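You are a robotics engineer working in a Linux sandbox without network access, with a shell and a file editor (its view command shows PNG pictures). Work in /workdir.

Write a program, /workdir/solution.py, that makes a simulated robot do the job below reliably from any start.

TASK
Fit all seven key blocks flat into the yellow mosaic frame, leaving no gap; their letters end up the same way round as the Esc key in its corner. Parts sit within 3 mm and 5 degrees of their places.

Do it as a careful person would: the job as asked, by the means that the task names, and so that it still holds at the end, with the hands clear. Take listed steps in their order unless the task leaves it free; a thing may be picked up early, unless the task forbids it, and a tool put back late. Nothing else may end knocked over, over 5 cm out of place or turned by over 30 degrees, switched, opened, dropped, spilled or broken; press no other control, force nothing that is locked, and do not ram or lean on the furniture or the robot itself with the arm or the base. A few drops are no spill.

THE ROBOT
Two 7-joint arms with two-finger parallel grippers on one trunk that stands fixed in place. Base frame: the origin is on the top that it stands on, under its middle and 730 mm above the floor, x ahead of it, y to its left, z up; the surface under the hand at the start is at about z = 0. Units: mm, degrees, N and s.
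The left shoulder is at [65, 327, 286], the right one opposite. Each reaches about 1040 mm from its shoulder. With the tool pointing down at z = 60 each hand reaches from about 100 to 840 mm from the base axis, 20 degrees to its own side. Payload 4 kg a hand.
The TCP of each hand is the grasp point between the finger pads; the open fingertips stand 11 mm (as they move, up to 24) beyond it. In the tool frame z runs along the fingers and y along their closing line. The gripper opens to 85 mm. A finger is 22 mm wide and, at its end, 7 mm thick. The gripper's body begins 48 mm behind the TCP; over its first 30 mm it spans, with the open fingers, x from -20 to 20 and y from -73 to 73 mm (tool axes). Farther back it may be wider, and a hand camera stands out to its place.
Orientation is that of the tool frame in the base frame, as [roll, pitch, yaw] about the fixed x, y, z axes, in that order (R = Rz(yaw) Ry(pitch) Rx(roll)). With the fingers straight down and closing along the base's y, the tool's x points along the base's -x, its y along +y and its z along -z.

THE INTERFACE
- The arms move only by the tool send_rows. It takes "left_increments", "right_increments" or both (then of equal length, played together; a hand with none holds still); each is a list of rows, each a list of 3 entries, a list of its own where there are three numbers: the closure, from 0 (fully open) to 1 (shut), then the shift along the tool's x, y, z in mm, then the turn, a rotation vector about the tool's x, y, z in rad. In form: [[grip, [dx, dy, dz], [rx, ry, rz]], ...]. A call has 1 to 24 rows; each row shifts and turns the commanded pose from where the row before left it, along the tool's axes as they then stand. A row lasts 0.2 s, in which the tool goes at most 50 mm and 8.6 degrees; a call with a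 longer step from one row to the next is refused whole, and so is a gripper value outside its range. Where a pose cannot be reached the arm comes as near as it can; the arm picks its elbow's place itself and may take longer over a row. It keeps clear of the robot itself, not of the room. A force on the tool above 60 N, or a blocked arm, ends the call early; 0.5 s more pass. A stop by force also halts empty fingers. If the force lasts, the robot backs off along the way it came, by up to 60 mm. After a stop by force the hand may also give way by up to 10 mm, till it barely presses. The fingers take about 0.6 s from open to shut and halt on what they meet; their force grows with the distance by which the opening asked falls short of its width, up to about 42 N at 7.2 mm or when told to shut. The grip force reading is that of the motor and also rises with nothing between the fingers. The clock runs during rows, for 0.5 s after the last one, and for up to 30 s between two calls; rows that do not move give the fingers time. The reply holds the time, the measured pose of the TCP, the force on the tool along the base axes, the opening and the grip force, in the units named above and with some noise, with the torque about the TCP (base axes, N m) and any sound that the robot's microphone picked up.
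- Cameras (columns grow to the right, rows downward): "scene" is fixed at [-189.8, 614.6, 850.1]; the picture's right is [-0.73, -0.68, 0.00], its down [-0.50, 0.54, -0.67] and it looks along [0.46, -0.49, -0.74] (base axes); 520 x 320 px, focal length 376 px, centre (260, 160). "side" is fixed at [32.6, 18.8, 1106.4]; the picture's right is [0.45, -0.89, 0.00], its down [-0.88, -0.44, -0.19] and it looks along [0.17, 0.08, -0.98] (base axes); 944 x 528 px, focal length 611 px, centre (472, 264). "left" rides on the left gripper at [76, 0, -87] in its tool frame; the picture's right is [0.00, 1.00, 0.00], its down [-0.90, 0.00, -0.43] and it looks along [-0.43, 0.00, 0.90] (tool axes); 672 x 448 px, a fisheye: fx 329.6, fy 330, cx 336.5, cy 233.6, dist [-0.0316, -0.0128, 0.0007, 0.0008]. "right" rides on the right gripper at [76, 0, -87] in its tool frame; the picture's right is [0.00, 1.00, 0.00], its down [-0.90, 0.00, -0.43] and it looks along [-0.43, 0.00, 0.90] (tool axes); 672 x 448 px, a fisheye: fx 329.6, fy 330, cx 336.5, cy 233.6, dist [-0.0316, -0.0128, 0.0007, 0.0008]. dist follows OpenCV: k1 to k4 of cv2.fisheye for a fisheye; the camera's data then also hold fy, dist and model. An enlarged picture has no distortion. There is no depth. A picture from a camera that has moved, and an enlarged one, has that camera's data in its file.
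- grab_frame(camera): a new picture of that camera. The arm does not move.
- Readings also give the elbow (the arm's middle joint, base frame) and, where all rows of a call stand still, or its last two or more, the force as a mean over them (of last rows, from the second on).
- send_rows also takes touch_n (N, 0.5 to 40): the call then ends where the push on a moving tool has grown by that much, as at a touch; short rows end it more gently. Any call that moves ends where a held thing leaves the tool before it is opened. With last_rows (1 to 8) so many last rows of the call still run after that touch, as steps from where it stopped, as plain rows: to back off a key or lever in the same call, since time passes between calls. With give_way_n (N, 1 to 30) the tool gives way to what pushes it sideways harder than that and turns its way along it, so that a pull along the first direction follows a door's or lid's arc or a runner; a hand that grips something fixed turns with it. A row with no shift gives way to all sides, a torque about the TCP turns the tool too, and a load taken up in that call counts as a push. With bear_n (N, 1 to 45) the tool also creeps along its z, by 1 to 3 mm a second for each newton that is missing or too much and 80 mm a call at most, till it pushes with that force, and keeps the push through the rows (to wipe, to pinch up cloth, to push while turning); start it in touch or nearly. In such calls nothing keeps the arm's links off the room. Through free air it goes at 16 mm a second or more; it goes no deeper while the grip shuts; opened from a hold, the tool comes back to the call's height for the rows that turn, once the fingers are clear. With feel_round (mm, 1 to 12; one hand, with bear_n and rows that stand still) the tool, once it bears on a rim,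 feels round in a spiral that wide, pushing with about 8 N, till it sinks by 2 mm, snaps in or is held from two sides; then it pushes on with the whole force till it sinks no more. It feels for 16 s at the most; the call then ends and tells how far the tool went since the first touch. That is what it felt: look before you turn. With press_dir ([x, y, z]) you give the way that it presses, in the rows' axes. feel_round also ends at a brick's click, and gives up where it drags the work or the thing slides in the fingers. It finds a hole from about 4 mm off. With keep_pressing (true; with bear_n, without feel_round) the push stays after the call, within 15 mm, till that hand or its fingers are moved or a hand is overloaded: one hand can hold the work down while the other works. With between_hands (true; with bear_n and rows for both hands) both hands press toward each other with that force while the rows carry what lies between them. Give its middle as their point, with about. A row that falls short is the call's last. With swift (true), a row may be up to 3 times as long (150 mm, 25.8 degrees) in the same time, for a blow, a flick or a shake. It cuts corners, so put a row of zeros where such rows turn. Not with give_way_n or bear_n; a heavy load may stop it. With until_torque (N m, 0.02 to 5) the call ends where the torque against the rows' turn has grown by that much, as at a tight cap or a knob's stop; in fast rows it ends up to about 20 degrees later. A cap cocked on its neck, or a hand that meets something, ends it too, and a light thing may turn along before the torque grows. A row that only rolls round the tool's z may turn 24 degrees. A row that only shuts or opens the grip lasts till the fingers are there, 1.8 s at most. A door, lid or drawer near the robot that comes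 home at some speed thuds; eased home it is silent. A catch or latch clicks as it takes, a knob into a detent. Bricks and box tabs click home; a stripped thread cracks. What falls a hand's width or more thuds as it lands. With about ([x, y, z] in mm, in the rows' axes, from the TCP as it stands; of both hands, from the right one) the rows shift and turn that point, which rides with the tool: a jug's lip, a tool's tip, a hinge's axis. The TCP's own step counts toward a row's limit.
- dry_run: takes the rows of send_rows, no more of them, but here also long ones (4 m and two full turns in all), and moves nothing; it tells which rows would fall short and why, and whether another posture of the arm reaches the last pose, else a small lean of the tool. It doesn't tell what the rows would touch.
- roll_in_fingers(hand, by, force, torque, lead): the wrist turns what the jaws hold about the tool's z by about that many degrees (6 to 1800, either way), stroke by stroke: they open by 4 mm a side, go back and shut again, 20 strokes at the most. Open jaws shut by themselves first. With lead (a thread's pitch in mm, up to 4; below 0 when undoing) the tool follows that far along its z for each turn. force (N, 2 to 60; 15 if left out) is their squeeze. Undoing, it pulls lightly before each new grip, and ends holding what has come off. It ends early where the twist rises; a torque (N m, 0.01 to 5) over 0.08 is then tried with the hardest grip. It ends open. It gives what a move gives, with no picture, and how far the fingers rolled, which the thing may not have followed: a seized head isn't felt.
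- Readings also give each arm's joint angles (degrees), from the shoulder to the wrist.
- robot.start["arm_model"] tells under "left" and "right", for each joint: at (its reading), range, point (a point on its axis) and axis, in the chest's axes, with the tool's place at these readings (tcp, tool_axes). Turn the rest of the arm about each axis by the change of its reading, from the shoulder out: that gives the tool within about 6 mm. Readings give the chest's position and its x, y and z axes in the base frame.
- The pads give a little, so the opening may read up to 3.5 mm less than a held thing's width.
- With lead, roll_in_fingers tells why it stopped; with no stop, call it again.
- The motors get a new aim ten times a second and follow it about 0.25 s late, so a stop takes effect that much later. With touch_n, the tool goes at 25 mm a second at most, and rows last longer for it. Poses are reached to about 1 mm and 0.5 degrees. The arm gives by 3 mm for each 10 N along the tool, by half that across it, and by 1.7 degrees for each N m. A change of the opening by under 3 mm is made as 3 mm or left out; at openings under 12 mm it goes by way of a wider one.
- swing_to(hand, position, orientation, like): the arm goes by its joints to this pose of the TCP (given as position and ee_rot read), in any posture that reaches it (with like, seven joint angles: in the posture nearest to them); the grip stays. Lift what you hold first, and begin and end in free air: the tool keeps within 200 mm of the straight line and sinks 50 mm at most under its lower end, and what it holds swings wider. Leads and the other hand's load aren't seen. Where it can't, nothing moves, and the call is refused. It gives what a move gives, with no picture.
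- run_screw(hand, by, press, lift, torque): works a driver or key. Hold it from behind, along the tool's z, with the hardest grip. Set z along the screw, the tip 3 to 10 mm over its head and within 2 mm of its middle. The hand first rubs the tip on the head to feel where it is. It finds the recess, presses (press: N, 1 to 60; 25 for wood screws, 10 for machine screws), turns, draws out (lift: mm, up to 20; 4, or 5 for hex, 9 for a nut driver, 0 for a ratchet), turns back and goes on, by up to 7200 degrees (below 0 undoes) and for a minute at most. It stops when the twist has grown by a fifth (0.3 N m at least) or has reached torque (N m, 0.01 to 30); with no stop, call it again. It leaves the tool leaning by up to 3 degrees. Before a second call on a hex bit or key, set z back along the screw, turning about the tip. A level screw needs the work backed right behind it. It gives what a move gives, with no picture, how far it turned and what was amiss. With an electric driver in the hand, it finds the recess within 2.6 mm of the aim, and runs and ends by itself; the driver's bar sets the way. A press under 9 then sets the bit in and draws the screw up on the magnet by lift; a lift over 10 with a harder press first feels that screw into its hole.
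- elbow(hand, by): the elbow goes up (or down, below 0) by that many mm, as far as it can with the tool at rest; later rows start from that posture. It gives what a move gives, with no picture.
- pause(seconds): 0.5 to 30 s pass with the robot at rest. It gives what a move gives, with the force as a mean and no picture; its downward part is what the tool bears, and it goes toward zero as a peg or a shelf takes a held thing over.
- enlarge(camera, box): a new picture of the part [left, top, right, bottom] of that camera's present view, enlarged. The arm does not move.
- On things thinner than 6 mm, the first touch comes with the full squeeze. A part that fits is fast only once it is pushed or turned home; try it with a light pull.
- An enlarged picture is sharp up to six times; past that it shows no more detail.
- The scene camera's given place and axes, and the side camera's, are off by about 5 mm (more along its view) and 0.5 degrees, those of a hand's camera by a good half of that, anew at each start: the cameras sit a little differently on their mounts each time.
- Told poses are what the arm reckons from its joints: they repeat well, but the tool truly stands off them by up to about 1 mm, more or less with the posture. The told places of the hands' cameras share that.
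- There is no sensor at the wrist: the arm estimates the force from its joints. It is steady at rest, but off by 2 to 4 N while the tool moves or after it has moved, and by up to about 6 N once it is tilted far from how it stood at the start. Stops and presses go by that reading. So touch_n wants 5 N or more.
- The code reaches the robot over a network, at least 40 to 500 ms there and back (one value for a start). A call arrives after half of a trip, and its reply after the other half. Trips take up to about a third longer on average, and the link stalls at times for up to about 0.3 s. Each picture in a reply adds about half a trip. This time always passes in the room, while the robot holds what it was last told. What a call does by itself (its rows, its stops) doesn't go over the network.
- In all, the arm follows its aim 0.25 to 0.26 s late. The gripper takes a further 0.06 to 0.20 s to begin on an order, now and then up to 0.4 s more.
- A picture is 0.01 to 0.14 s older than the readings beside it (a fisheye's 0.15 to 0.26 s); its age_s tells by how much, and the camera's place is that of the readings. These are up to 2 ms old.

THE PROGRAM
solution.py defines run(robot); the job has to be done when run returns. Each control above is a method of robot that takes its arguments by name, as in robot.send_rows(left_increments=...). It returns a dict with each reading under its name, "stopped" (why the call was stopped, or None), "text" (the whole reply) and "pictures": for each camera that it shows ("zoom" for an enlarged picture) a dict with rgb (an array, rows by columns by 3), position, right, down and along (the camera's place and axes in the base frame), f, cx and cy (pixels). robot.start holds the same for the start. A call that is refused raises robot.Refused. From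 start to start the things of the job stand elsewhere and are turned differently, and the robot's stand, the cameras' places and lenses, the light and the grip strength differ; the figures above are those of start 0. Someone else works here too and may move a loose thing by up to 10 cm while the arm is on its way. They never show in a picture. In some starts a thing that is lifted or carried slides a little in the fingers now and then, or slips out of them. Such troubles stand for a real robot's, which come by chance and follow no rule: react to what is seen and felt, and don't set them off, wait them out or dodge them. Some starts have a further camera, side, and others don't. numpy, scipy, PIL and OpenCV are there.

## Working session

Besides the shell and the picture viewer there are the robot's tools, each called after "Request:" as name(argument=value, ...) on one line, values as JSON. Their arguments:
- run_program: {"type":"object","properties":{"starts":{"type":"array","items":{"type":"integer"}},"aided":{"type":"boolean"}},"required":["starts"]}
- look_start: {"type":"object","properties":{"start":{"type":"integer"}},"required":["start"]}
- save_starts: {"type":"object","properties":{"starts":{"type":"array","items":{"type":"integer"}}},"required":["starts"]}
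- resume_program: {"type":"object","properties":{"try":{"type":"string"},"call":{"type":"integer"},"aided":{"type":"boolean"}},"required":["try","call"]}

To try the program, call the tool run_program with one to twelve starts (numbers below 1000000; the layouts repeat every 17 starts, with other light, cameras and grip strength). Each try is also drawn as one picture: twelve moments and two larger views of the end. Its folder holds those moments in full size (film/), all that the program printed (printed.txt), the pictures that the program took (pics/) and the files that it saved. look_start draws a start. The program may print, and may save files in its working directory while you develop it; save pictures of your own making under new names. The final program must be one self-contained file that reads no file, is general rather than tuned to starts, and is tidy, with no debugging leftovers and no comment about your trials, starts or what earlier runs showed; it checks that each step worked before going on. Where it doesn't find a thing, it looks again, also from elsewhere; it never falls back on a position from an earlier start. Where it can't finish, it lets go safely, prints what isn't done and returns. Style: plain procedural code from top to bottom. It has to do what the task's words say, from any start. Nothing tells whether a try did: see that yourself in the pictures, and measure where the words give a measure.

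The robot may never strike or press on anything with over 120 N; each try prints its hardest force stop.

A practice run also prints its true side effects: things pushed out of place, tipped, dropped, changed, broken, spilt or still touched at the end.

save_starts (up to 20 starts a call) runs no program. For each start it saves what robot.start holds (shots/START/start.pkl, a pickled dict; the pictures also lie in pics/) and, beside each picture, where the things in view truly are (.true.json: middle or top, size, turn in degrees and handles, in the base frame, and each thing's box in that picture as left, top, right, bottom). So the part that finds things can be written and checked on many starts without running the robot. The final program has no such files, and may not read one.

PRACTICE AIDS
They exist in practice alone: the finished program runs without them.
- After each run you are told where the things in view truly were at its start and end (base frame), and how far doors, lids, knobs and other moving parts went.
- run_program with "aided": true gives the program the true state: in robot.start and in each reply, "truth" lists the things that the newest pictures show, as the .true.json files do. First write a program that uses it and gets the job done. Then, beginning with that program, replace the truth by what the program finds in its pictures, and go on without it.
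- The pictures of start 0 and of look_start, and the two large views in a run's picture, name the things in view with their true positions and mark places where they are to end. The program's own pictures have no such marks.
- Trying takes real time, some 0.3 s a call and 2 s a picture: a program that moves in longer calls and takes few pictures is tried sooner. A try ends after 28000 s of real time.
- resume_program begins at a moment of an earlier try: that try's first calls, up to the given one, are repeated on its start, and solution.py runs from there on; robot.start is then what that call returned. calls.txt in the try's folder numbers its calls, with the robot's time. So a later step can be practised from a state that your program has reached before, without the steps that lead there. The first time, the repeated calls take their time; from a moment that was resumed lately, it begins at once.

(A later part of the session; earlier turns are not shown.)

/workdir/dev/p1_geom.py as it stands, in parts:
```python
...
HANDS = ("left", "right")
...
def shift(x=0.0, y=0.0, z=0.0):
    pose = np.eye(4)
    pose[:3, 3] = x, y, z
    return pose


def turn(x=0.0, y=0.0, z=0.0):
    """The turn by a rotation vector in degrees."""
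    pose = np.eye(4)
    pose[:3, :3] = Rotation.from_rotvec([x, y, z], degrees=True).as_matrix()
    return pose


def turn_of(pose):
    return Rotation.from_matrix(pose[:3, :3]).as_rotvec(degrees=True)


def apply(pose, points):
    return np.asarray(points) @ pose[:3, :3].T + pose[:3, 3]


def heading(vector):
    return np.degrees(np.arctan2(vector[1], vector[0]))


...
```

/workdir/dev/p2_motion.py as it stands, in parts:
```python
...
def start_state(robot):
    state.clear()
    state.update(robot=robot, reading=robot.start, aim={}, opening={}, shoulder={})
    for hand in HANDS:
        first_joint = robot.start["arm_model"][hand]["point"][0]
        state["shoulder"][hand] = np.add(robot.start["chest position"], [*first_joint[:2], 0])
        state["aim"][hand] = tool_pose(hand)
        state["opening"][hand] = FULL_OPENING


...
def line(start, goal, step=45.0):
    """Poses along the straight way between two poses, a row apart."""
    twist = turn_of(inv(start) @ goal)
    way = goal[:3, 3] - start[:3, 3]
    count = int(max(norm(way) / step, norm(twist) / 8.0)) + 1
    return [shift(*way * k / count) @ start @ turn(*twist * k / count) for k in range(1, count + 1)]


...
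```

View /workdir/dev/z0.png

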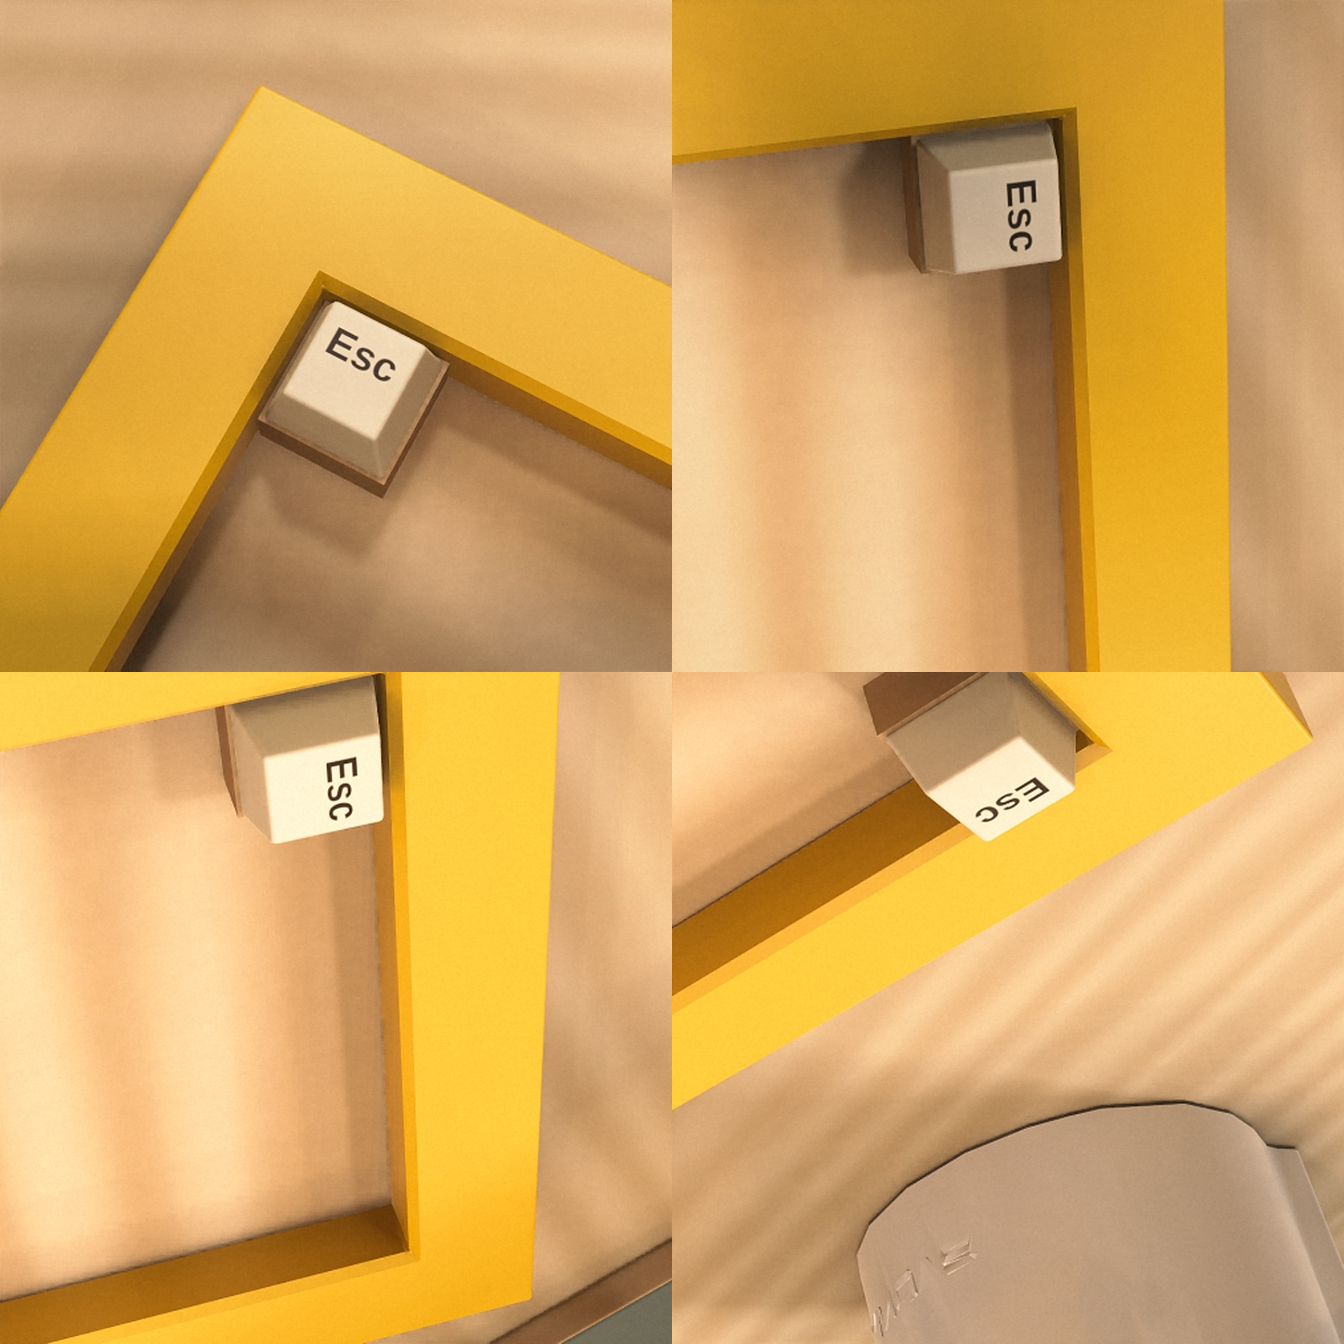

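```bash
cd /workdir; cat > dev/p3_model.py <<'E'

# ---------------------------------------------------------------- the shapes of the things

PITCH = 19.05
G = dict(base_half=9.3, base_top=8.0, foot=8.75, low_half=6.6, low_top=17.5, tall_half=7.9, waist=15.5, shoulder=31.0,
         crown=7.25, tall_top=33.0, outer=79.45, lip=59.0, well=57.45, rim=21.0, lip_z=19.5, floor=11.0, esc=47.625, esc_dz=0.0)

# The keys of each block as (column, row) with the letters upright; the first one is the tall key.
KEYS = {
    "blue": [(2, 0), (0, 0), (1, 0), (3, 0), (3, 1)],
    "red": [(1, 1), (0, 0), (0, 1), (2, 1), (1, 2)],
    "green": [(1, 2), (0, 0), (0, 1), (1, 1), (1, 3)],
    "orange": [(1, 0), (0, 0), (2, 0), (1, 1), (2, 1)],
    "cream": [(1, 1), (2, 0), (2, 1), (0, 2), (1, 2)],
    "grey": [(0, 2), (0, 0), (0, 1), (1, 2), (2, 2)],
    "black": [(1, 1), (1, 0), (0, 1), (1, 2), (1, 3)],
}
SQUARE = np.array([[1, 1], [-1, 1], [-1, -1], [1, -1]])


def ring(centre, half, z):
    return np.column_stack([centre + SQUARE * half, np.full(4, z)])


def ring_edges(corners):
    return list(zip(corners, np.roll(corners, -1, axis=0)))


def planes_of(lower, upper):
    """The six planes (outward normal, offset) of the solid between two rings."""
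    sides = np.cross(np.roll(lower, -1, axis=0) - lower, upper - lower)
    normals = np.vstack([sides / norm(sides, axis=1, keepdims=True), [[0, 0, -1], [0, 0, 1]]])
    points = np.vstack([lower, lower[:1], upper[:1]])
    return np.column_stack([normals, -(normals * points).sum(axis=1)])


def key_cap(centre, profile):
    rings = [ring(centre, half, z) for half, z in profile]
    solids = list(zip(rings, rings[1:]))
    edges = ring_edges(rings[0]) + ring_edges(rings[-1])
    for lower, upper in solids[:2]:
        edges += list(zip(lower, upper))
    return solids, edges


def make_model(solids, edges, spacing, **more):
    points, tangents = [], []
    for start, end in edges:
        count = max(1, round(norm(end - start) / spacing))
        points += [start + (end - start) * (k + 0.5) / count for k in range(count)]
        tangents += [(end - start) / norm(end - start)] * count
    return dict(planes=np.array([planes_of(*solid) for solid in solids]), corners=np.array(solids).reshape(-1, 3),
                points=np.array(points), tangents=np.array(tangents), edges=np.array(edges), **more)


def block_model(name, spacing=3.0, G=G):
    """A block about the middle of its tall key's underside: x to the right, y up the letters."""
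    low = [(G['foot'], G['base_top']), (G['low_half'], G['low_top'])]
    tall = [(G['foot'], G['base_top']), (G['tall_half'], G['waist']), (G['tall_half'], G['shoulder']), (G['crown'], G['tall_top'])]
    cells = [(column - KEYS[name][0][0], KEYS[name][0][1] - row) for column, row in KEYS[name]]
    solids, edges = [], []
    for cell in cells:
        centre = np.multiply(cell, PITCH)
        cap_solids, cap_edges = key_cap(centre, tall if cell == (0, 0) else low)
        inside = np.array([[(cell[0] + x, cell[1]) in cells, (cell[0], cell[1] + y) in cells] for x, y in SQUARE])
        half = np.where(inside, PITCH - G['base_half'], G['base_half'])
        lower, upper = ring(centre, half, 0), ring(centre, half, G['base_top'])
        solids += cap_solids + [(lower, upper)]
        edges += cap_edges + [edge for k, edge in enumerate(zip(lower, upper)) if not inside[k].any()]
        edges += [edge for k, edge in enumerate(ring_edges(lower)) if not inside[k, (k + 1) % 2]]
    return make_model(solids, edges, spacing, keys=np.multiply(cells, PITCH))


def frame_model(G=G):
    """The frame about the middle of its underside, with the Esc key at -x, +y."""
    outer, well, rim = G['outer'], G['well'], G['rim']
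    esc = np.array([-G['esc'], G['esc']]); z = G['floor'] + G['esc_dz']
    solids, edges = key_cap(esc, [(G['foot'], z + G['base_top']), (G['low_half'], z + G['low_top'])])
    solids += [(ring(esc, G['base_half'], z), ring(esc, G['base_half'], z + G['base_top']))]
    solids += [(ring(0, outer, 0), ring(0, outer, G['floor']))]
    for quarter in range(4):
        for (inner_low, z_low), (inner_high, z_high) in (((well, 0), (well, G['lip_z'])), ((well, G['lip_z']), (G['lip'], rim))):
            solids.append([apply(turn(z=90 * quarter), ring([(inner + outer) / 2, 0], [(outer - inner) / 2, outer], z))
                           for inner, z in ((inner_low, z_low), (inner_high, z_high))])
    for half, z in ((outer, 0), (outer, rim), (G['lip'], rim), (well, G['lip_z']), (well, G['floor'])):
        edges += ring_edges(ring(0, half, z))
    return make_model(solids, edges, 4.0)

E
cat > dev/p4_fit.py <<'E'

# ---------------------------------------------------------------- fitting a shape to a picture

def make_view(picture, correction=np.eye(4)):
    told = shift(*picture["position"])
    axes = np.column_stack([picture["right"], picture["down"], picture["along"]])
    told[:3, :3] = Rotation.from_matrix(axes).as_matrix()
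    return dict(told=told, camera=told @ correction, image=picture["rgb"].astype(np.float32), blurred={},
                focal=np.array([picture["f"], picture.get("fy", picture["f"])]),
                centre=np.array([picture["cx"], picture["cy"]]), fisheye=picture.get("dist"))


def project(view, points):
    """Pixel indices (column, row) of points in the base frame."""
    local = apply(inv(view["camera"]), points)
    if view["fisheye"] is None:
        flat = local[..., :2] / np.maximum(local[..., 2:], 1.0)
    else:
        radius = norm(local[..., :2], axis=-1, keepdims=True) + 1e-9
        angle = np.arctan2(radius, local[..., 2:])
        flat = local[..., :2] / radius * angle * np.polyval([*view["fisheye"][::-1], 1], angle ** 2)
    return flat * view["focal"] + view["centre"] - 0.5


def in_picture(view, pixels, margin=4):
    return ((pixels > margin) & (pixels < np.array(view["image"].shape[1::-1]) - margin)).all(axis=-1)


def sample(view, pixels, blur):
    """The colours at a two-dimensional array of pixels, blurred by about so many pixels."""
    level = max(0, round(2 * np.log2(blur / 0.7)))
    if level not in view["blurred"]:
        view["blurred"][level] = cv2.GaussianBlur(view["image"], (0, 0), 0.7 * 2 ** (level / 2))
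    return cv2.remap(view["blurred"][level], pixels.astype(np.float32), None, cv2.INTER_LINEAR,
                     borderMode=cv2.BORDER_REPLICATE)


def moved_planes(pose, planes):
    return planes @ inv(pose)


def hidden(points, eye, planes, slack=0.15):
    """Which points one of the solids hides from the eye."""
    normals = planes[..., :3].reshape(-1, 3).astype(np.float32)
    depth = normals @ points.T.astype(np.float32) + (planes[..., 3].reshape(-1, 1) + slack).astype(np.float32)
    slope = normals @ (eye - points).T.astype(np.float32) + np.float32(1e-9)
    crossing = (-depth / slope).reshape(len(planes), 6, -1)
    entering = (slope < 0).reshape(crossing.shape)
    enter = np.where(entering, crossing, 0).max(axis=1)
    leave = np.where(entering, 1, crossing).min(axis=1)
    return (np.maximum(enter, 0) < leave).any(axis=0)


def visible_edges(view, model, pose, blockers=None):
    """The model's edge points in view: their indices, pixels, and directions in the picture."""
    eye = view["camera"][:3, 3]
    points = apply(pose, model["points"])
    pixels = project(view, points)
    along = project(view, points + model["tangents"] @ pose[:3, :3].T) - pixels
    seen = in_picture(view, pixels) & ~hidden(model["points"], apply(inv(pose), eye), model["planes"])
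    seen &= norm(along, axis=1) > 0.3 * view["focal"][0] / norm(points - eye, axis=1)
    if blockers is not None:
        seen &= ~hidden(points, eye, blockers, slack=-0.5)
    return np.flatnonzero(seen), pixels[seen], along[seen]


def seek_edges(view, pixels, along, reach):
    """For each edge point: the normal, the offset of the best edge within reach (pixels) and its strength."""
    normals = along[:, ::-1] * [1, -1] / norm(along, axis=1, keepdims=True)
    step = max(0.6, reach / 7)
    count = int(np.ceil(reach / step))
    offsets = np.arange(-count - 3, count + 4) * step
    across = pixels[:, None] + offsets[:, None] * normals[:, None]
    profile = sum(sample(view, across + k * along[:, None], step) for k in (-1.2, -0.6, 0, 0.6, 1.2)) / 5
    contrast = norm(profile[:, 4:] - profile[:, :-4], axis=2) / (norm(profile[:, 2:-2], axis=2) + 60)
    before, middle, after = contrast[:, :-2], contrast[:, 1:-1], contrast[:, 2:]
    offsets = offsets[3:-3]
    strength = np.where((middle >= before) & (middle > after), middle ** 2 / (middle ** 2 + 0.05 ** 2), 0)
    best = (strength * (1 + np.minimum(middle, 0.4)) * np.exp(-(offsets / reach) ** 2)).argmax(axis=1)
    pick = np.arange(len(pixels)), best
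    bend = np.minimum(before[pick] - 2 * middle[pick] + after[pick], -1e-6)
    between = np.clip((before[pick] - after[pick]) / (2 * bend), -0.5, 0.5)
    return normals, offsets[best] + between * step, strength[pick]


def fit_pose(view, model, pose, reaches=(3, 2, 1.2, 0.8, 0.5), blockers=None, free=slice(0, 6)):
    """Pull the model's edges onto the picture's; gives the pose and the share of edges that were met."""
    middle = apply(pose, model["corners"].mean(axis=0))
    scale = view["focal"][0] / apply(inv(view["camera"]), middle)[2]
    support = 0.0
    for reach in np.repeat(reaches, 2):
        index, pixels, along = visible_edges(view, model, pose, blockers)
        if len(index) < 25:
            return pose, 0.0
        reach = max(reach * scale, 1.8)
        normals, offsets, strength = seek_edges(view, pixels, along, reach)
        points = apply(pose, model["points"][index])
        pull = np.stack([((project(view, points + step) - pixels) * normals).sum(axis=1) * 10
                         for step in np.eye(3) * 0.1], axis=1)
        slopes = np.hstack([pull, np.cross(points - middle, pull) / 30])[:, free]
        change = np.zeros(6)
        for _ in range(4):
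            weights = strength / (1 + ((offsets - slopes @ change[free]) / (0.35 * reach)) ** 2) ** 2
            change[free] = np.linalg.solve(slopes.T * weights @ slopes + 0.01 * scale ** 2 * np.eye(slopes.shape[1]),
                                           slopes.T * weights @ offsets)
        support = np.mean(strength * np.exp(-((offsets - slopes @ change[free]) / max(0.4 * scale, 1.2)) ** 2))
        pose = shift(*middle + change[:3]) @ turn(*np.degrees(change[3:] / 30)) @ shift(*-middle) @ pose
    return pose, support

E
cat > dev/util.py <<'E'
import glob,re,json,sys,time
def load(pattern='runs/00[567]_start*/views.pkl'):
    for f in sorted(glob.glob('/workdir/'+pattern),key=lambda f:int(re.search(r'start(\d+)',f)[1])):
        T,out=pickle.load(open(f,'rb'))
        for o in out: o[3]['rgb']=cv2.imdecode(o[3].pop('png'),1)
        yield int(re.search(r'start(\d+)',f)[1]),T,out
def true_pose(t):
    n=t['name'].split()[0]
    if n=='mosaic': return shift(*t['centre'][:2],0)@turn(z=t['yaw'])
    c=block_model(n)['corners'];m=(c.min(0)+c.max(0))/2
    return shift(*t['centre'])@turn(z=t['yaw'])@shift(*-m)
def draw(view,model,pose,im=None,blockers=None,col=(0,255,255),k=1):
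    if im is None: im=cv2.resize(view['image'],None,fx=k,fy=k,interpolation=cv2.INTER_CUBIC).clip(0,255).astype(np.uint8)
    i,px,al=visible_edges(view,model,pose,blockers)
    for p,a in zip(px,al):
        cv2.line(im,tuple((((p-a*.7+.5)*k-.5)*16).astype(int).tolist()),tuple((((p+a*.7+.5)*k-.5)*16).astype(int).tolist()),col,1,cv2.LINE_AA,4)
    return im
def sheet(ims,cols,name='/workdir/dev/r1.png',size=None):
    if size: ims=[cv2.resize(i,(size,size),interpolation=cv2.INTER_AREA) for i in ims]
    ims=ims+[ims[0]*0]*(-len(ims)%cols)
    cv2.imwrite(name,np.vstack([np.hstack(ims[k:k+cols]) for k in range(0,len(ims),cols)])[:,:,::-1])
np.set_printoptions(precision=2,suppress=True,linewidth=200)
E
cat > dev/t_geo.py <<'E'
for f in 'p1_geom p2_motion p3_model p4_fit util'.split(): exec(open(f'/workdir/dev/{f}.py').read())
F=[];B=[]
for s,T,out in load():
    for kind,h,n,p,tool in out:
        if kind=='near' and 'frame' in n: F.append([make_view(p),true_pose(T[n]),None])
        if kind=='near' and 'key' in n and T[n]['tilt']==0: B.append([make_view(p),true_pose(T[n]),n.split()[0]])
F=F[::2];B=B[::2]
def mk(n,g): return frame_model(g) if n is None else block_model(n,3.0,g)
def geo(L,names,rounds):
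  for it in range(rounds):
    A=[];b=[];W=[];sups=[]
    for e in L:
        v,pose,n=e;m=mk(n,G)
        pose,sup=fit_pose(v,m,pose,(7,5,3,2,1.2,.8,.5) if it==0 else (1,.6));e[1]=pose;sups.append(sup)
        if sup<.35: continue
        i,px,al=visible_edges(v,m,pose);sc=v['focal'][0]/apply(inv(v['camera']),pose[:3,3])[2]
        nr,off,st=seek_edges(v,px,al,max(1.8,sc*(1.5 if it<2 else .7)))
        P=apply(pose,m['points'][i]);J=[]
        for k in names:
            m2=mk(n,{**G,k:G[k]+.002})
            J.append(((project(v,apply(pose,m2['points'][i]))-px)*nr).sum(1)/.002)
        Jp=[((project(v,apply(pose@d,m['points'][i]))-px)*nr).sum(1)/.01 for d in [shift(*x) for x in np.eye(3)*.01]+[turn(*x) for x in np.eye(3)*.01]]
        w=np.sqrt(st/(1+(off/sc/(.8 if it<2 else .3))**2)**2)[:,None]/sc
        J=np.array(J).T*w;Jp=np.array(Jp).T*w;r=off[:,None]*w
        Q=np.linalg.qr(Jp)[0];A.append(J-Q@(Q.T@J));b.append(r-Q@(Q.T@r))
        v['blurred'].clear()
    A=np.vstack(A);b=np.vstack(b)[:,0];d=np.linalg.solve(A.T@A+np.eye(len(names)),A.T@b)
    for k,x in zip(names,d): G[k]+=x
    print({k:round(float(G[k]),2) for k in names},'rms',b.std().round(3),'sup',np.percentile(sups,[0,10,50,100]))
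geo(B,'base_half base_top foot low_half low_top tall_half crown tall_top'.split(),5)
geo(F,'lip well rim lip_z floor esc esc_dz'.split(),7)
sheet([draw(e[0],mk(e[2],G),e[1],k=2)[250:1050,272:1072] for e in F[:2]+B[:2]],2)
for e in F[:12]: print(e[1][:3,3],turn_of(e[1]@turn(z=-heading(e[1][:,0]))))
E
python3 dev/t_geo.py
```

```text
{'base_half': 9.19, 'base_top': 8.05, 'foot': 8.71, 'low_half': 6.71, 'low_top': 17.2, 'tall_half': 7.89, 'crown': 7.3, 'tall_top': 32.49} rms 0.227 sup [0.38 0.45 0.59 0.77]
{'base_half': 9.08, 'base_top': 8.08, 'foot': 8.67, 'low_half': 6.76, 'low_top': 17.08, 'tall_half': 7.88, 'crown': 7.34, 'tall_top': 32.09} rms 0.223 sup [0.4  0.44 0.61 0.81]
{'base_half': 9.09, 'base_top': 8.07, 'foot': 8.64, 'low_half': 6.75, 'low_top': 17.03, 'tall_half': 7.87, 'crown': 7.34, 'tall_top': 31.96} rms 0.095 sup [0.41 0.44 0.7  0.82]
{'base_half': 9.1, 'base_top': 8.02, 'foot': 8.62, 'low_half': 6.75, 'low_top': 16.98, 'tall_half': 7.87, 'crown': 7.33, 'tall_top': 31.84} rms 0.094 sup [0.41 0.44 0.7  0.84]
{'base_half': 9.11, 'base_top': 7.94, 'foot': 8.61, 'low_half': 6.75, 'low_top': 16.91, 'tall_half': 7.86, 'crown': 7.33, 'tall_top': 31.74} rms 0.093 sup [0.41 0.45 0.7  0.84]
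{'lip': 59.32, 'well': 57.73, 'rim': 21.27, 'lip_z': 19.67, 'floor': 10.57, 'esc': 47.87, 'esc_dz': 0.08} rms 0.205 sup [0.65 0.73 0.76 0.8 ]
{'lip': 59.37, 'well': 57.8, 'rim': 21.36, 'lip_z': 19.66, 'floor': 10.48, 'esc': 47.95, 'esc_dz': 0.03} rms 0.145 sup [0.76 0.8  0.83 0.9 ]
{'lip': 59.38, 'well': 57.8, 'rim': 21.35, 'lip_z': 19.67, 'floor': 10.48, 'esc': 47.97, 'esc_dz': 0.04} rms 0.077 sup [0.76 0.8  0.83 0.9 ]
{'lip': 59.38, 'well': 57.8, 'rim': 21.35, 'lip_z': 19.68, 'floor': 10.48, 'esc': 48.0, 'esc_dz': 0.03} rms 0.077 sup [0.76 0.8  0.83 0.91]
{'lip': 59.38, 'well': 57.79, 'rim': 21.35, 'lip_z': 19.68, 'floor': 10.48, 'esc': 48.03, 'esc_dz': 0.0} rms 0.077 sup [0.76 0.8  0.83 0.91]
{'lip': 59.38, 'well': 57.79, 'rim': 21.35, 'lip_z': 19.68, 'floor': 10.48, 'esc': 48.05, 'esc_dz': -0.03} rms 0.077 sup [0.76 0.8  0.83 0.9 ]
{'lip': 59.38, 'well': 57.79, 'rim': 21.35, 'lip_z': 19.68, 'floor': 10.48, 'esc': 48.08, 'esc_dz': -0.07} rms 0.077 sup [0.76 0.8  0.83 0.9 ]
[264.58  68.38   2.45] [ 0.06 -0.36 -0.  ]
[259.25  72.4    2.68] [ 0.39  0.32 -0.  ]
[260.03  69.53   1.58] [ 0.08  0.09 -0.  ]
[386.34 183.28   1.38] [-0.01 -0.18 -0.  ]
[385.24 176.64   1.5 ] [ 0.21 -0.01  0.  ]
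[391.44 178.98   1.78] [-0.05 -0.14 -0.  ]
[269.71 187.4    3.27] [ 0.06 -0.06  0.  ]
[271.09 186.55   3.59] [-0.16  0.25  0.  ]
[270.56 185.33  -0.57] [-0.   -0.05  0.  ]
[324.68 114.82  -3.87] [ 0.17 -0.26  0.  ]
[326.72 118.36  -4.09] [0.07 0.29 0.  ]
[325.01 114.32   3.31] [-0.11 -0.04 -0.  ]
```

View /workdir/dev/r1.png

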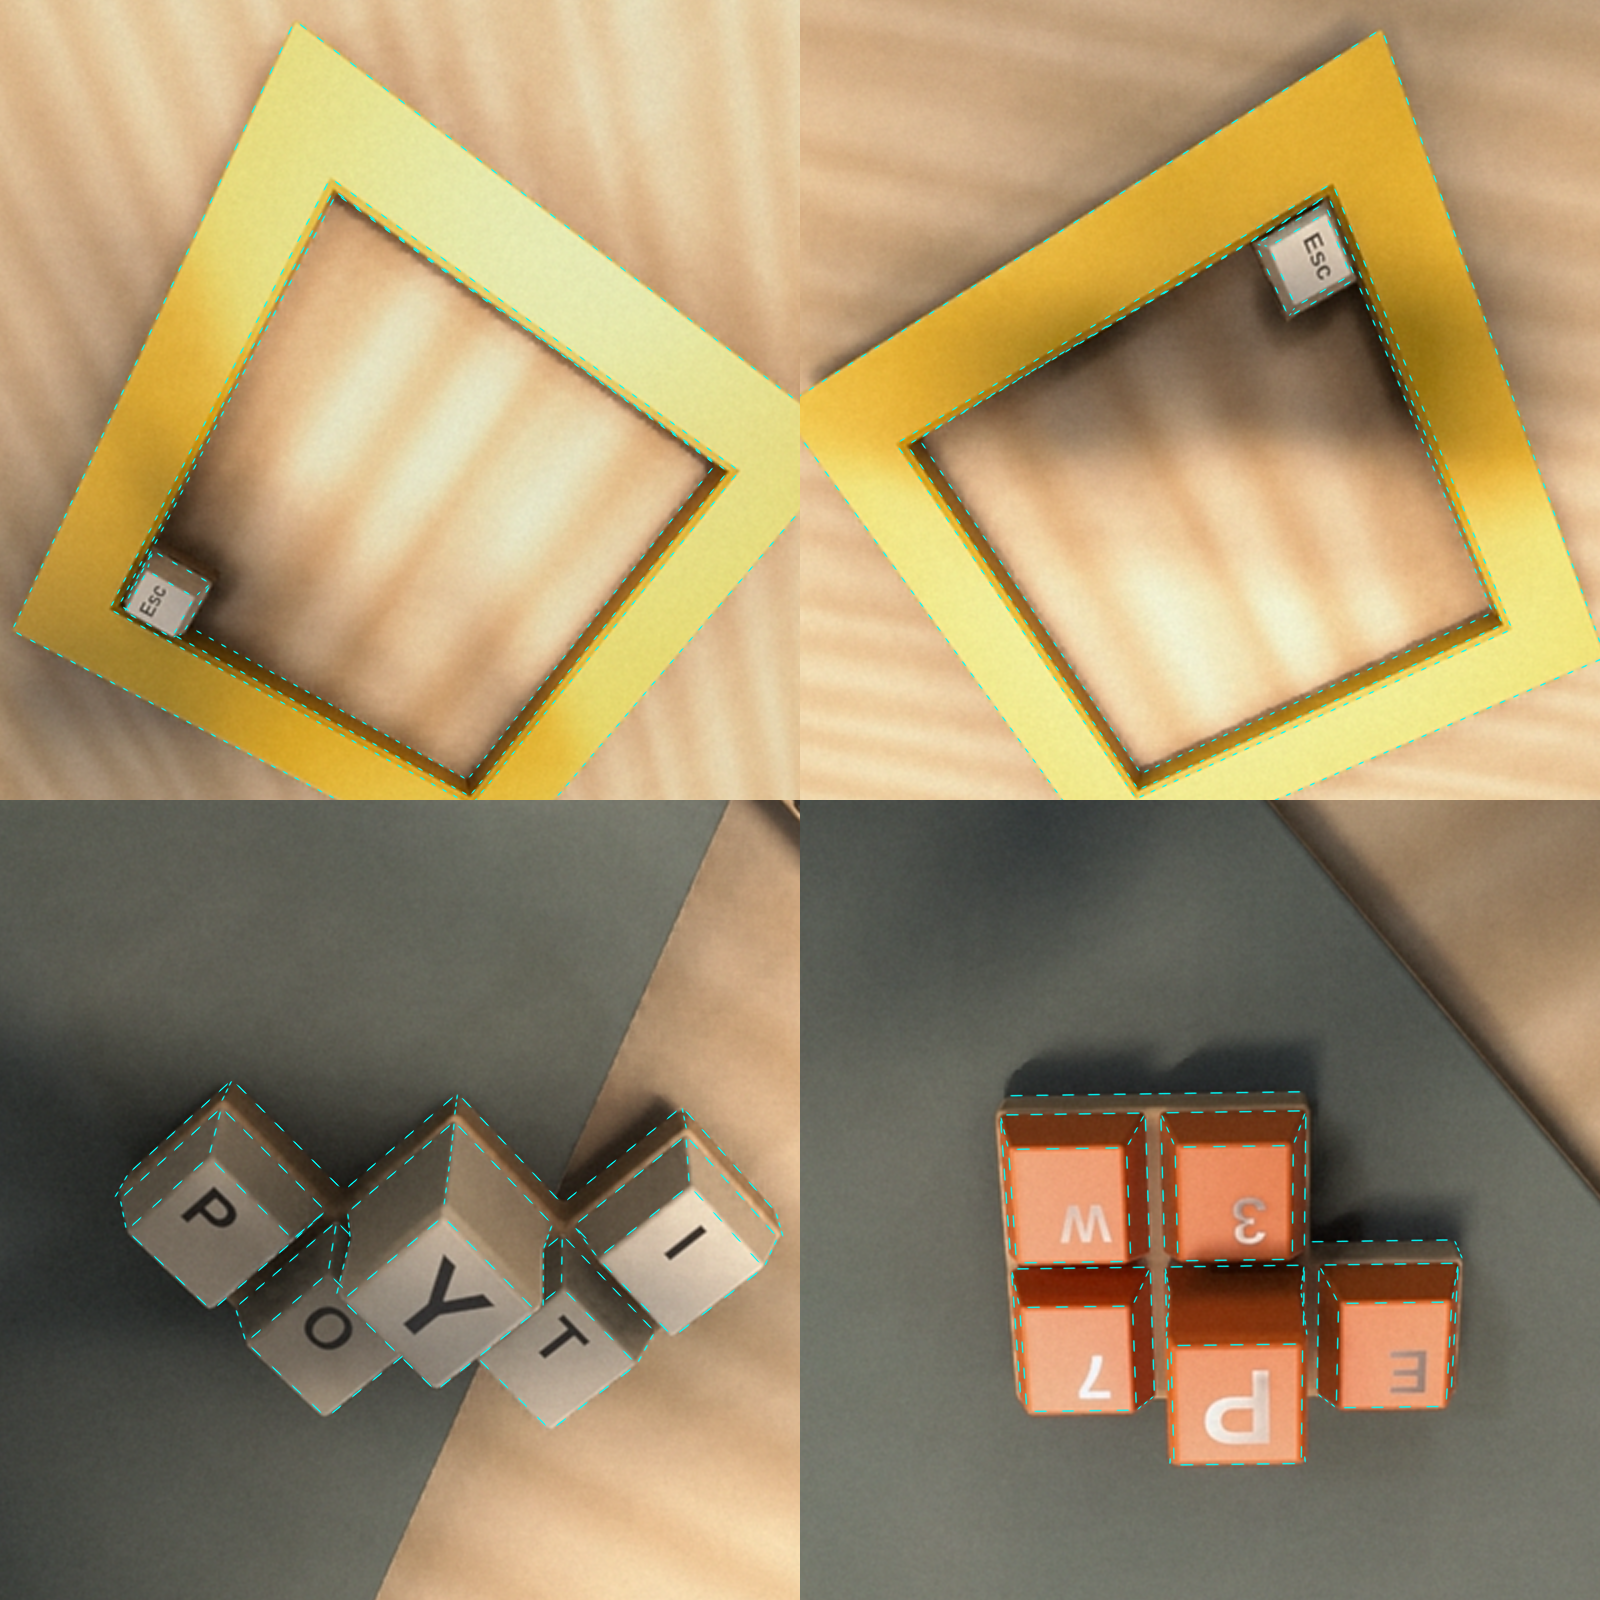

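```bash
cd /workdir; cat > dev/t_geo2.py <<'E'
for f in 'p1_geom p2_motion p3_model p4_fit util'.split(): exec(open(f'/workdir/dev/{f}.py').read())
G.update({'base_half': 9.15, 'base_top': 8.1, 'foot': 8.65, 'low_half': 6.72, 'low_top': 17.4, 'tall_half': 7.87, 'crown': 7.33, 'tall_top': 32.8,'lip': 59.38, 'well': 57.79, 'rim': 21.35, 'lip_z': 19.68, 'floor': 10.48, 'esc': 48.0})
FM=frame_model();D=[];B=[]
def X(x): return shift(*x[:3])@turn(*x[3:6])
for s,T,out in load():
  for hh in HANDS:
    obs=[]
    for kind,h,n,p,tool in out:
        if h==hh and kind!='survey' and 'frame' in n:
            v=make_view(p);pose,sup=fit_pose(v,FM,true_pose(T[n]),(7,5,3,2,1.2,.8,.5))
            if sup>.5: obs.append((v['told'],inv(v['told'])@pose,kind))
    t=T['mosaic frame']
    def res(x,sc,obs):
        r=[x[:3]/3,x[3:6]/.4]
        for told,M,kind in obs:
            M=M.copy();M[:3,3]*=sc
            e=inv(shift(x[6],x[7],0)@turn(z=x[8]))@told@X(x)@M
            r+=[e[:3,3]/.5,turn_of(e)/.1]
        return np.concatenate(r)
    x0=np.array([0,0,0,0,0,0,*t['centre'][:2],t['yaw']],float)
    near=[o for o in obs if o[2]=='near']
    if len(near)<3: continue
    o=least_squares(res,x0,args=(1,near));far=[(q[0]@X(o.x)@q[1])[2,3] for q in obs if q[2]=='far']
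    zs=[];
    for kind,h,n,p,tool in out:
        if h==hh and kind!='survey' and 'key' in n and T[n]['tilt']==0 and T[n]['centre'][2]==26:
            v=make_view(p,X(o.x));m=block_model(n.split()[0]);pose,sup=fit_pose(v,m,true_pose(T[n]),(5,3,2,1.2,.8,.5))
            if sup>.4: zs.append((kind[0],round(float(pose[2,3]),1)));B.append([v,pose,n.split()[0],kind]);v['blurred'].clear()
    print(s,hh,o.x[:6],o.x[6:]-x0[6:],'res',np.abs(o.fun[6:].reshape(-1,6)).max(0)*[.5,.5,.5,.1,.1,.1],'far z',np.array(far),zs)
names='base_half base_top foot low_half low_top tall_half crown tall_top'.split()
for it in range(4):
    A=[];b=[];Z={'near':[],'far':[]};tl=[]
    for e in B:
        v,pose,n,kind=e;m=block_model(n,3.,G)
        pose=shift(*pose[:3,3])@turn(z=heading(pose[:,0]))
        pose,sup=fit_pose(v,m,pose,(1,.6),free=[0,1,2,5]);e[1]=pose;Z[kind].append(pose[2,3])
        i,px,al=visible_edges(v,m,pose);sc=v['focal'][0]/apply(inv(v['camera']),pose[:3,3])[2]
        nr,off,st=seek_edges(v,px,al,max(1.8,sc*.7));J=[]
        for k in names:
            m2=block_model(n,3.,{**G,k:G[k]+.002})
            J.append(((project(v,apply(pose,m2['points'][i]))-px)*nr).sum(1)/.002)
        Jp=[((project(v,apply(pose@d,m['points'][i]))-px)*nr).sum(1)/.01 for d in [shift(*x) for x in np.eye(3)*.01]+[turn(z=.01)]]
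        w=np.sqrt(st/(1+(off/sc/.3)**2)**2)[:,None]/sc
        J=np.array(J).T*w;Jp=np.array(Jp).T*w;r=off[:,None]*w
        Q=np.linalg.qr(Jp)[0];A.append(J-Q@(Q.T@J));b.append(r-Q@(Q.T@r))
        if it==3: tl.append(turn_of(inv(pose)@fit_pose(v,m,pose,(.8,.5))[0]))
        v['blurred'].clear()
    A=np.vstack(A);b=np.vstack(b)[:,0];d=np.linalg.solve(A.T@A+np.eye(len(names)),A.T@b)
    for k,x in zip(names,d): G[k]+=x
    print({k:round(float(G[k]),2) for k in names},{k:(np.median(z),np.std(z)) for k,z in Z.items()})
print(np.std(tl,0))
E
python3 dev/t_geo2.py
```

```text
17 left [-2.05 -1.1   2.43 -0.21 -0.34 -0.12] [0.79 0.01 0.36] res [0.15 0.18 0.23 0.09 0.05 0.02] far z [1.51] [('f', 7.9), ('f', 11.2), ('f', 18.4), ('f', 9.8), ('n', 9.2), ('n', 9.2), ('n', 8.6), ('n', 1.4)]
17 right [-0.53 -1.22  1.24 -0.07  0.02  0.01] [-0.24  0.94  0.43] res [0.04 0.03 0.04 0.16 0.08 0.01] far z [] [('f', 9.2), ('f', 8.2), ('n', 8.8), ('n', 8.6), ('n', 8.8)]
18 left [ 1.3   3.01  2.99  0.04 -0.09 -0.07] [0.77 0.46 0.03] res [0.17 0.21 0.09 0.08 0.11 0.07] far z [0.09] [('f', 10.9), ('f', 9.2), ('f', 9.0), ('n', 11.5), ('n', 9.0), ('n', 8.0)]
18 right [-2.44  0.28  1.83  0.1  -0.14 -0.01] [1.33 0.89 0.29] res [0.26 0.24 0.29 0.1  0.1  0.1 ] far z [] [('f', 9.3), ('f', 8.3), ('n', 7.5), ('n', 9.0), ('n', 9.1)]
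19 left [ 1.1  -2.27  2.78 -0.18  0.   -0.05] [ 0.66 -1.46  0.12] res [0.17 0.17 0.3  0.12 0.06 0.13] far z [0.23] [('f', 9.5), ('n', 9.0)]
19 right [-0.7  -2.84 -2.03 -0.12 -0.11 -0.04] [ 0.62 -0.55  0.49] res [0.12 0.09 0.53 0.1  0.14 0.12] far z [] [('f', 11.5), ('n', 9.4)]
20 left [ 0.46 -1.33 -4.82 -0.21 -0.17 -0.09] [-0.35 -0.75  0.27] res [0.11 0.07 0.16 0.03 0.03 0.08] far z [1.31] [('f', 11.9), ('f', 8.7), ('f', 10.4), ('f', 10.0), ('n', 13.0), ('n', 8.8), ('n', 8.9), ('n', 9.6)]
20 right [-0.67 -2.9   2.02  0.13 -0.1  -0.04] [ 0.14 -1.12  0.22] res [0.12 0.09 0.16 0.05 0.04 0.07] far z [] [('f', 10.4), ('f', 9.0), ('f', 6.7), ('n', 9.2)]
21 left [ 1.62  2.37  1.37  0.17  0.02 -0.01] [ 1.45 -0.75 -0.14] res [0.09 0.14 0.19 0.09 0.19 0.03] far z [0.5] [('f', 18.0), ('n', 11.4), ('n', 8.8)]
21 right [ -0.55  -1.7  -13.53   0.19   0.22   0.12] [ 1.41 -0.56  0.07] res [0.1  0.21 0.25 0.06 0.24 0.04] far z [] []
22 left [ 2.91  0.09 -5.17 -0.16  0.24  0.05] [ 0.23 -0.39  0.01] res [0.05 0.05 0.32 0.08 0.15 0.06] far z [0.91] [('f', 19.7), ('f', 9.0), ('n', 8.4), ('n', 10.9)]
22 right [-2.65 -2.18  4.65  0.2   0.12  0.12] [ 0.65 -1.33 -0.42] res [0.12 0.13 0.27 0.09 0.04 0.07] far z [] [('f', 12.6), ('f', 8.0), ('n', 8.8), ('n', 8.9)]
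23 left [-1.53  1.7   4.27  0.16 -0.19 -0.05] [-0.09 -0.03 -0.29] res [0.23 0.16 0.41 0.03 0.02 0.06] far z [0.3] [('f', 10.5), ('f', 9.3), ('f', 11.2), ('n', 8.8), ('n', 8.9), ('n', 8.3), ('n', 9.0)]
23 right [-1.55 -1.12  0.    0.02 -0.08 -0.  ] [-1.2   0.19 -0.16] res [0.08 0.05 0.29 0.03 0.04 0.03] far z [] [('f', -2.6), ('f', 9.7), ('n', 8.9), ('n', 8.8)]
24 left [-0.67 -0.43  2.37  0.31  0.01  0.01] [-0.5   1.12 -0.53] res [0.21 0.22 0.05 0.03 0.16 0.05] far z [0.37] [('f', 8.8), ('f', 10.0), ('f', 9.4), ('f', 9.8), ('n', 9.1), ('n', 9.2), ('n', 9.4)]
24 right [-0.76 -1.41  5.49 -0.02 -0.3  -0.13] [ 0.84  1.01 -0.19] res [0.22 0.21 0.28 0.08 0.05 0.04] far z [] [('f', 8.9), ('f', 9.4), ('n', 6.4), ('n', 8.5), ('n', 9.2)]
25 left [ 2.69 -1.04  0.99 -0.17 -0.19 -0.16] [-0.82  0.22  0.41] res [0.03 0.07 0.36 0.16 0.07 0.04] far z [-0.] [('f', 7.5), ('f', 9.6), ('n', 7.7), ('n', 7.4), ('n', 8.6)]
25 right [-1.76 -5.08  6.52  0.06  0.12  0.07] [-0.68 -0.77  0.08] res [0.17 0.21 0.23 0.11 0.13 0.09] far z [] [('n', 9.3)]
26 left [ 0.53 -1.63 -1.61  0.08 -0.25 -0.14] [-0.47  1.    0.2 ] res [0.09 0.06 0.06 0.16 0.06 0.01] far z [] [('f', 12.1), ('f', 9.5), ('f', -12.5), ('f', 11.2), ('f', 10.9), ('n', 9.1), ('n', 9.5), ('n', 9.8), ('n', 9.0)]
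26 right [ 0.41 -2.47  3.6  -0.17 -0.11 -0.06] [-0.64  1.59  0.4 ] res [0.01 0.02 0.17 0.1  0.03 0.02] far z [] [('f', 10.4), ('f', 10.2), ('n', 9.1), ('n', 8.5), ('n', 8.6)]
{'base_half': 9.16, 'base_top': 8.0, 'foot': 8.63, 'low_half': 6.72, 'low_top': 17.26, 'tall_half': 7.86, 'crown': 7.3, 'tall_top': 32.55} {'near': (np.float64(8.949734540906658), np.float64(1.548699657200159)), 'far': (np.float64(10.144544775091887), np.float64(3.665491514191094))}
{'base_half': 9.18, 'base_top': 7.88, 'foot': 8.62, 'low_half': 6.72, 'low_top': 17.12, 'tall_half': 7.85, 'crown': 7.28, 'tall_top': 32.35} {'near': (np.float64(9.182146459695423), np.float64(1.5049811794477026)), 'far': (np.float64(10.297032914068287), np.float64(3.451417626703641))}
{'base_half': 9.19, 'base_top': 7.76, 'foot': 8.61, 'low_half': 6.72, 'low_top': 16.97, 'tall_half': 7.84, 'crown': 7.26, 'tall_top': 32.17} {'near': (np.float64(9.325542105376742), np.float64(1.2906203775992948)), 'far': (np.float64(10.518705989430327), np.float64(3.349417238591188))}
{'base_half': 9.2, 'base_top': 7.64, 'foot': 8.61, 'low_half': 6.72, 'low_top': 16.84, 'tall_half': 7.84, 'crown': 7.25, 'tall_top': 32.02} {'near': (np.float64(9.499744630709507), np.float64(1.2813223113079695)), 'far': (np.float64(10.753816935552672), np.float64(2.9832602954249916))}
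[0.45 0.42 0.1 ]
```

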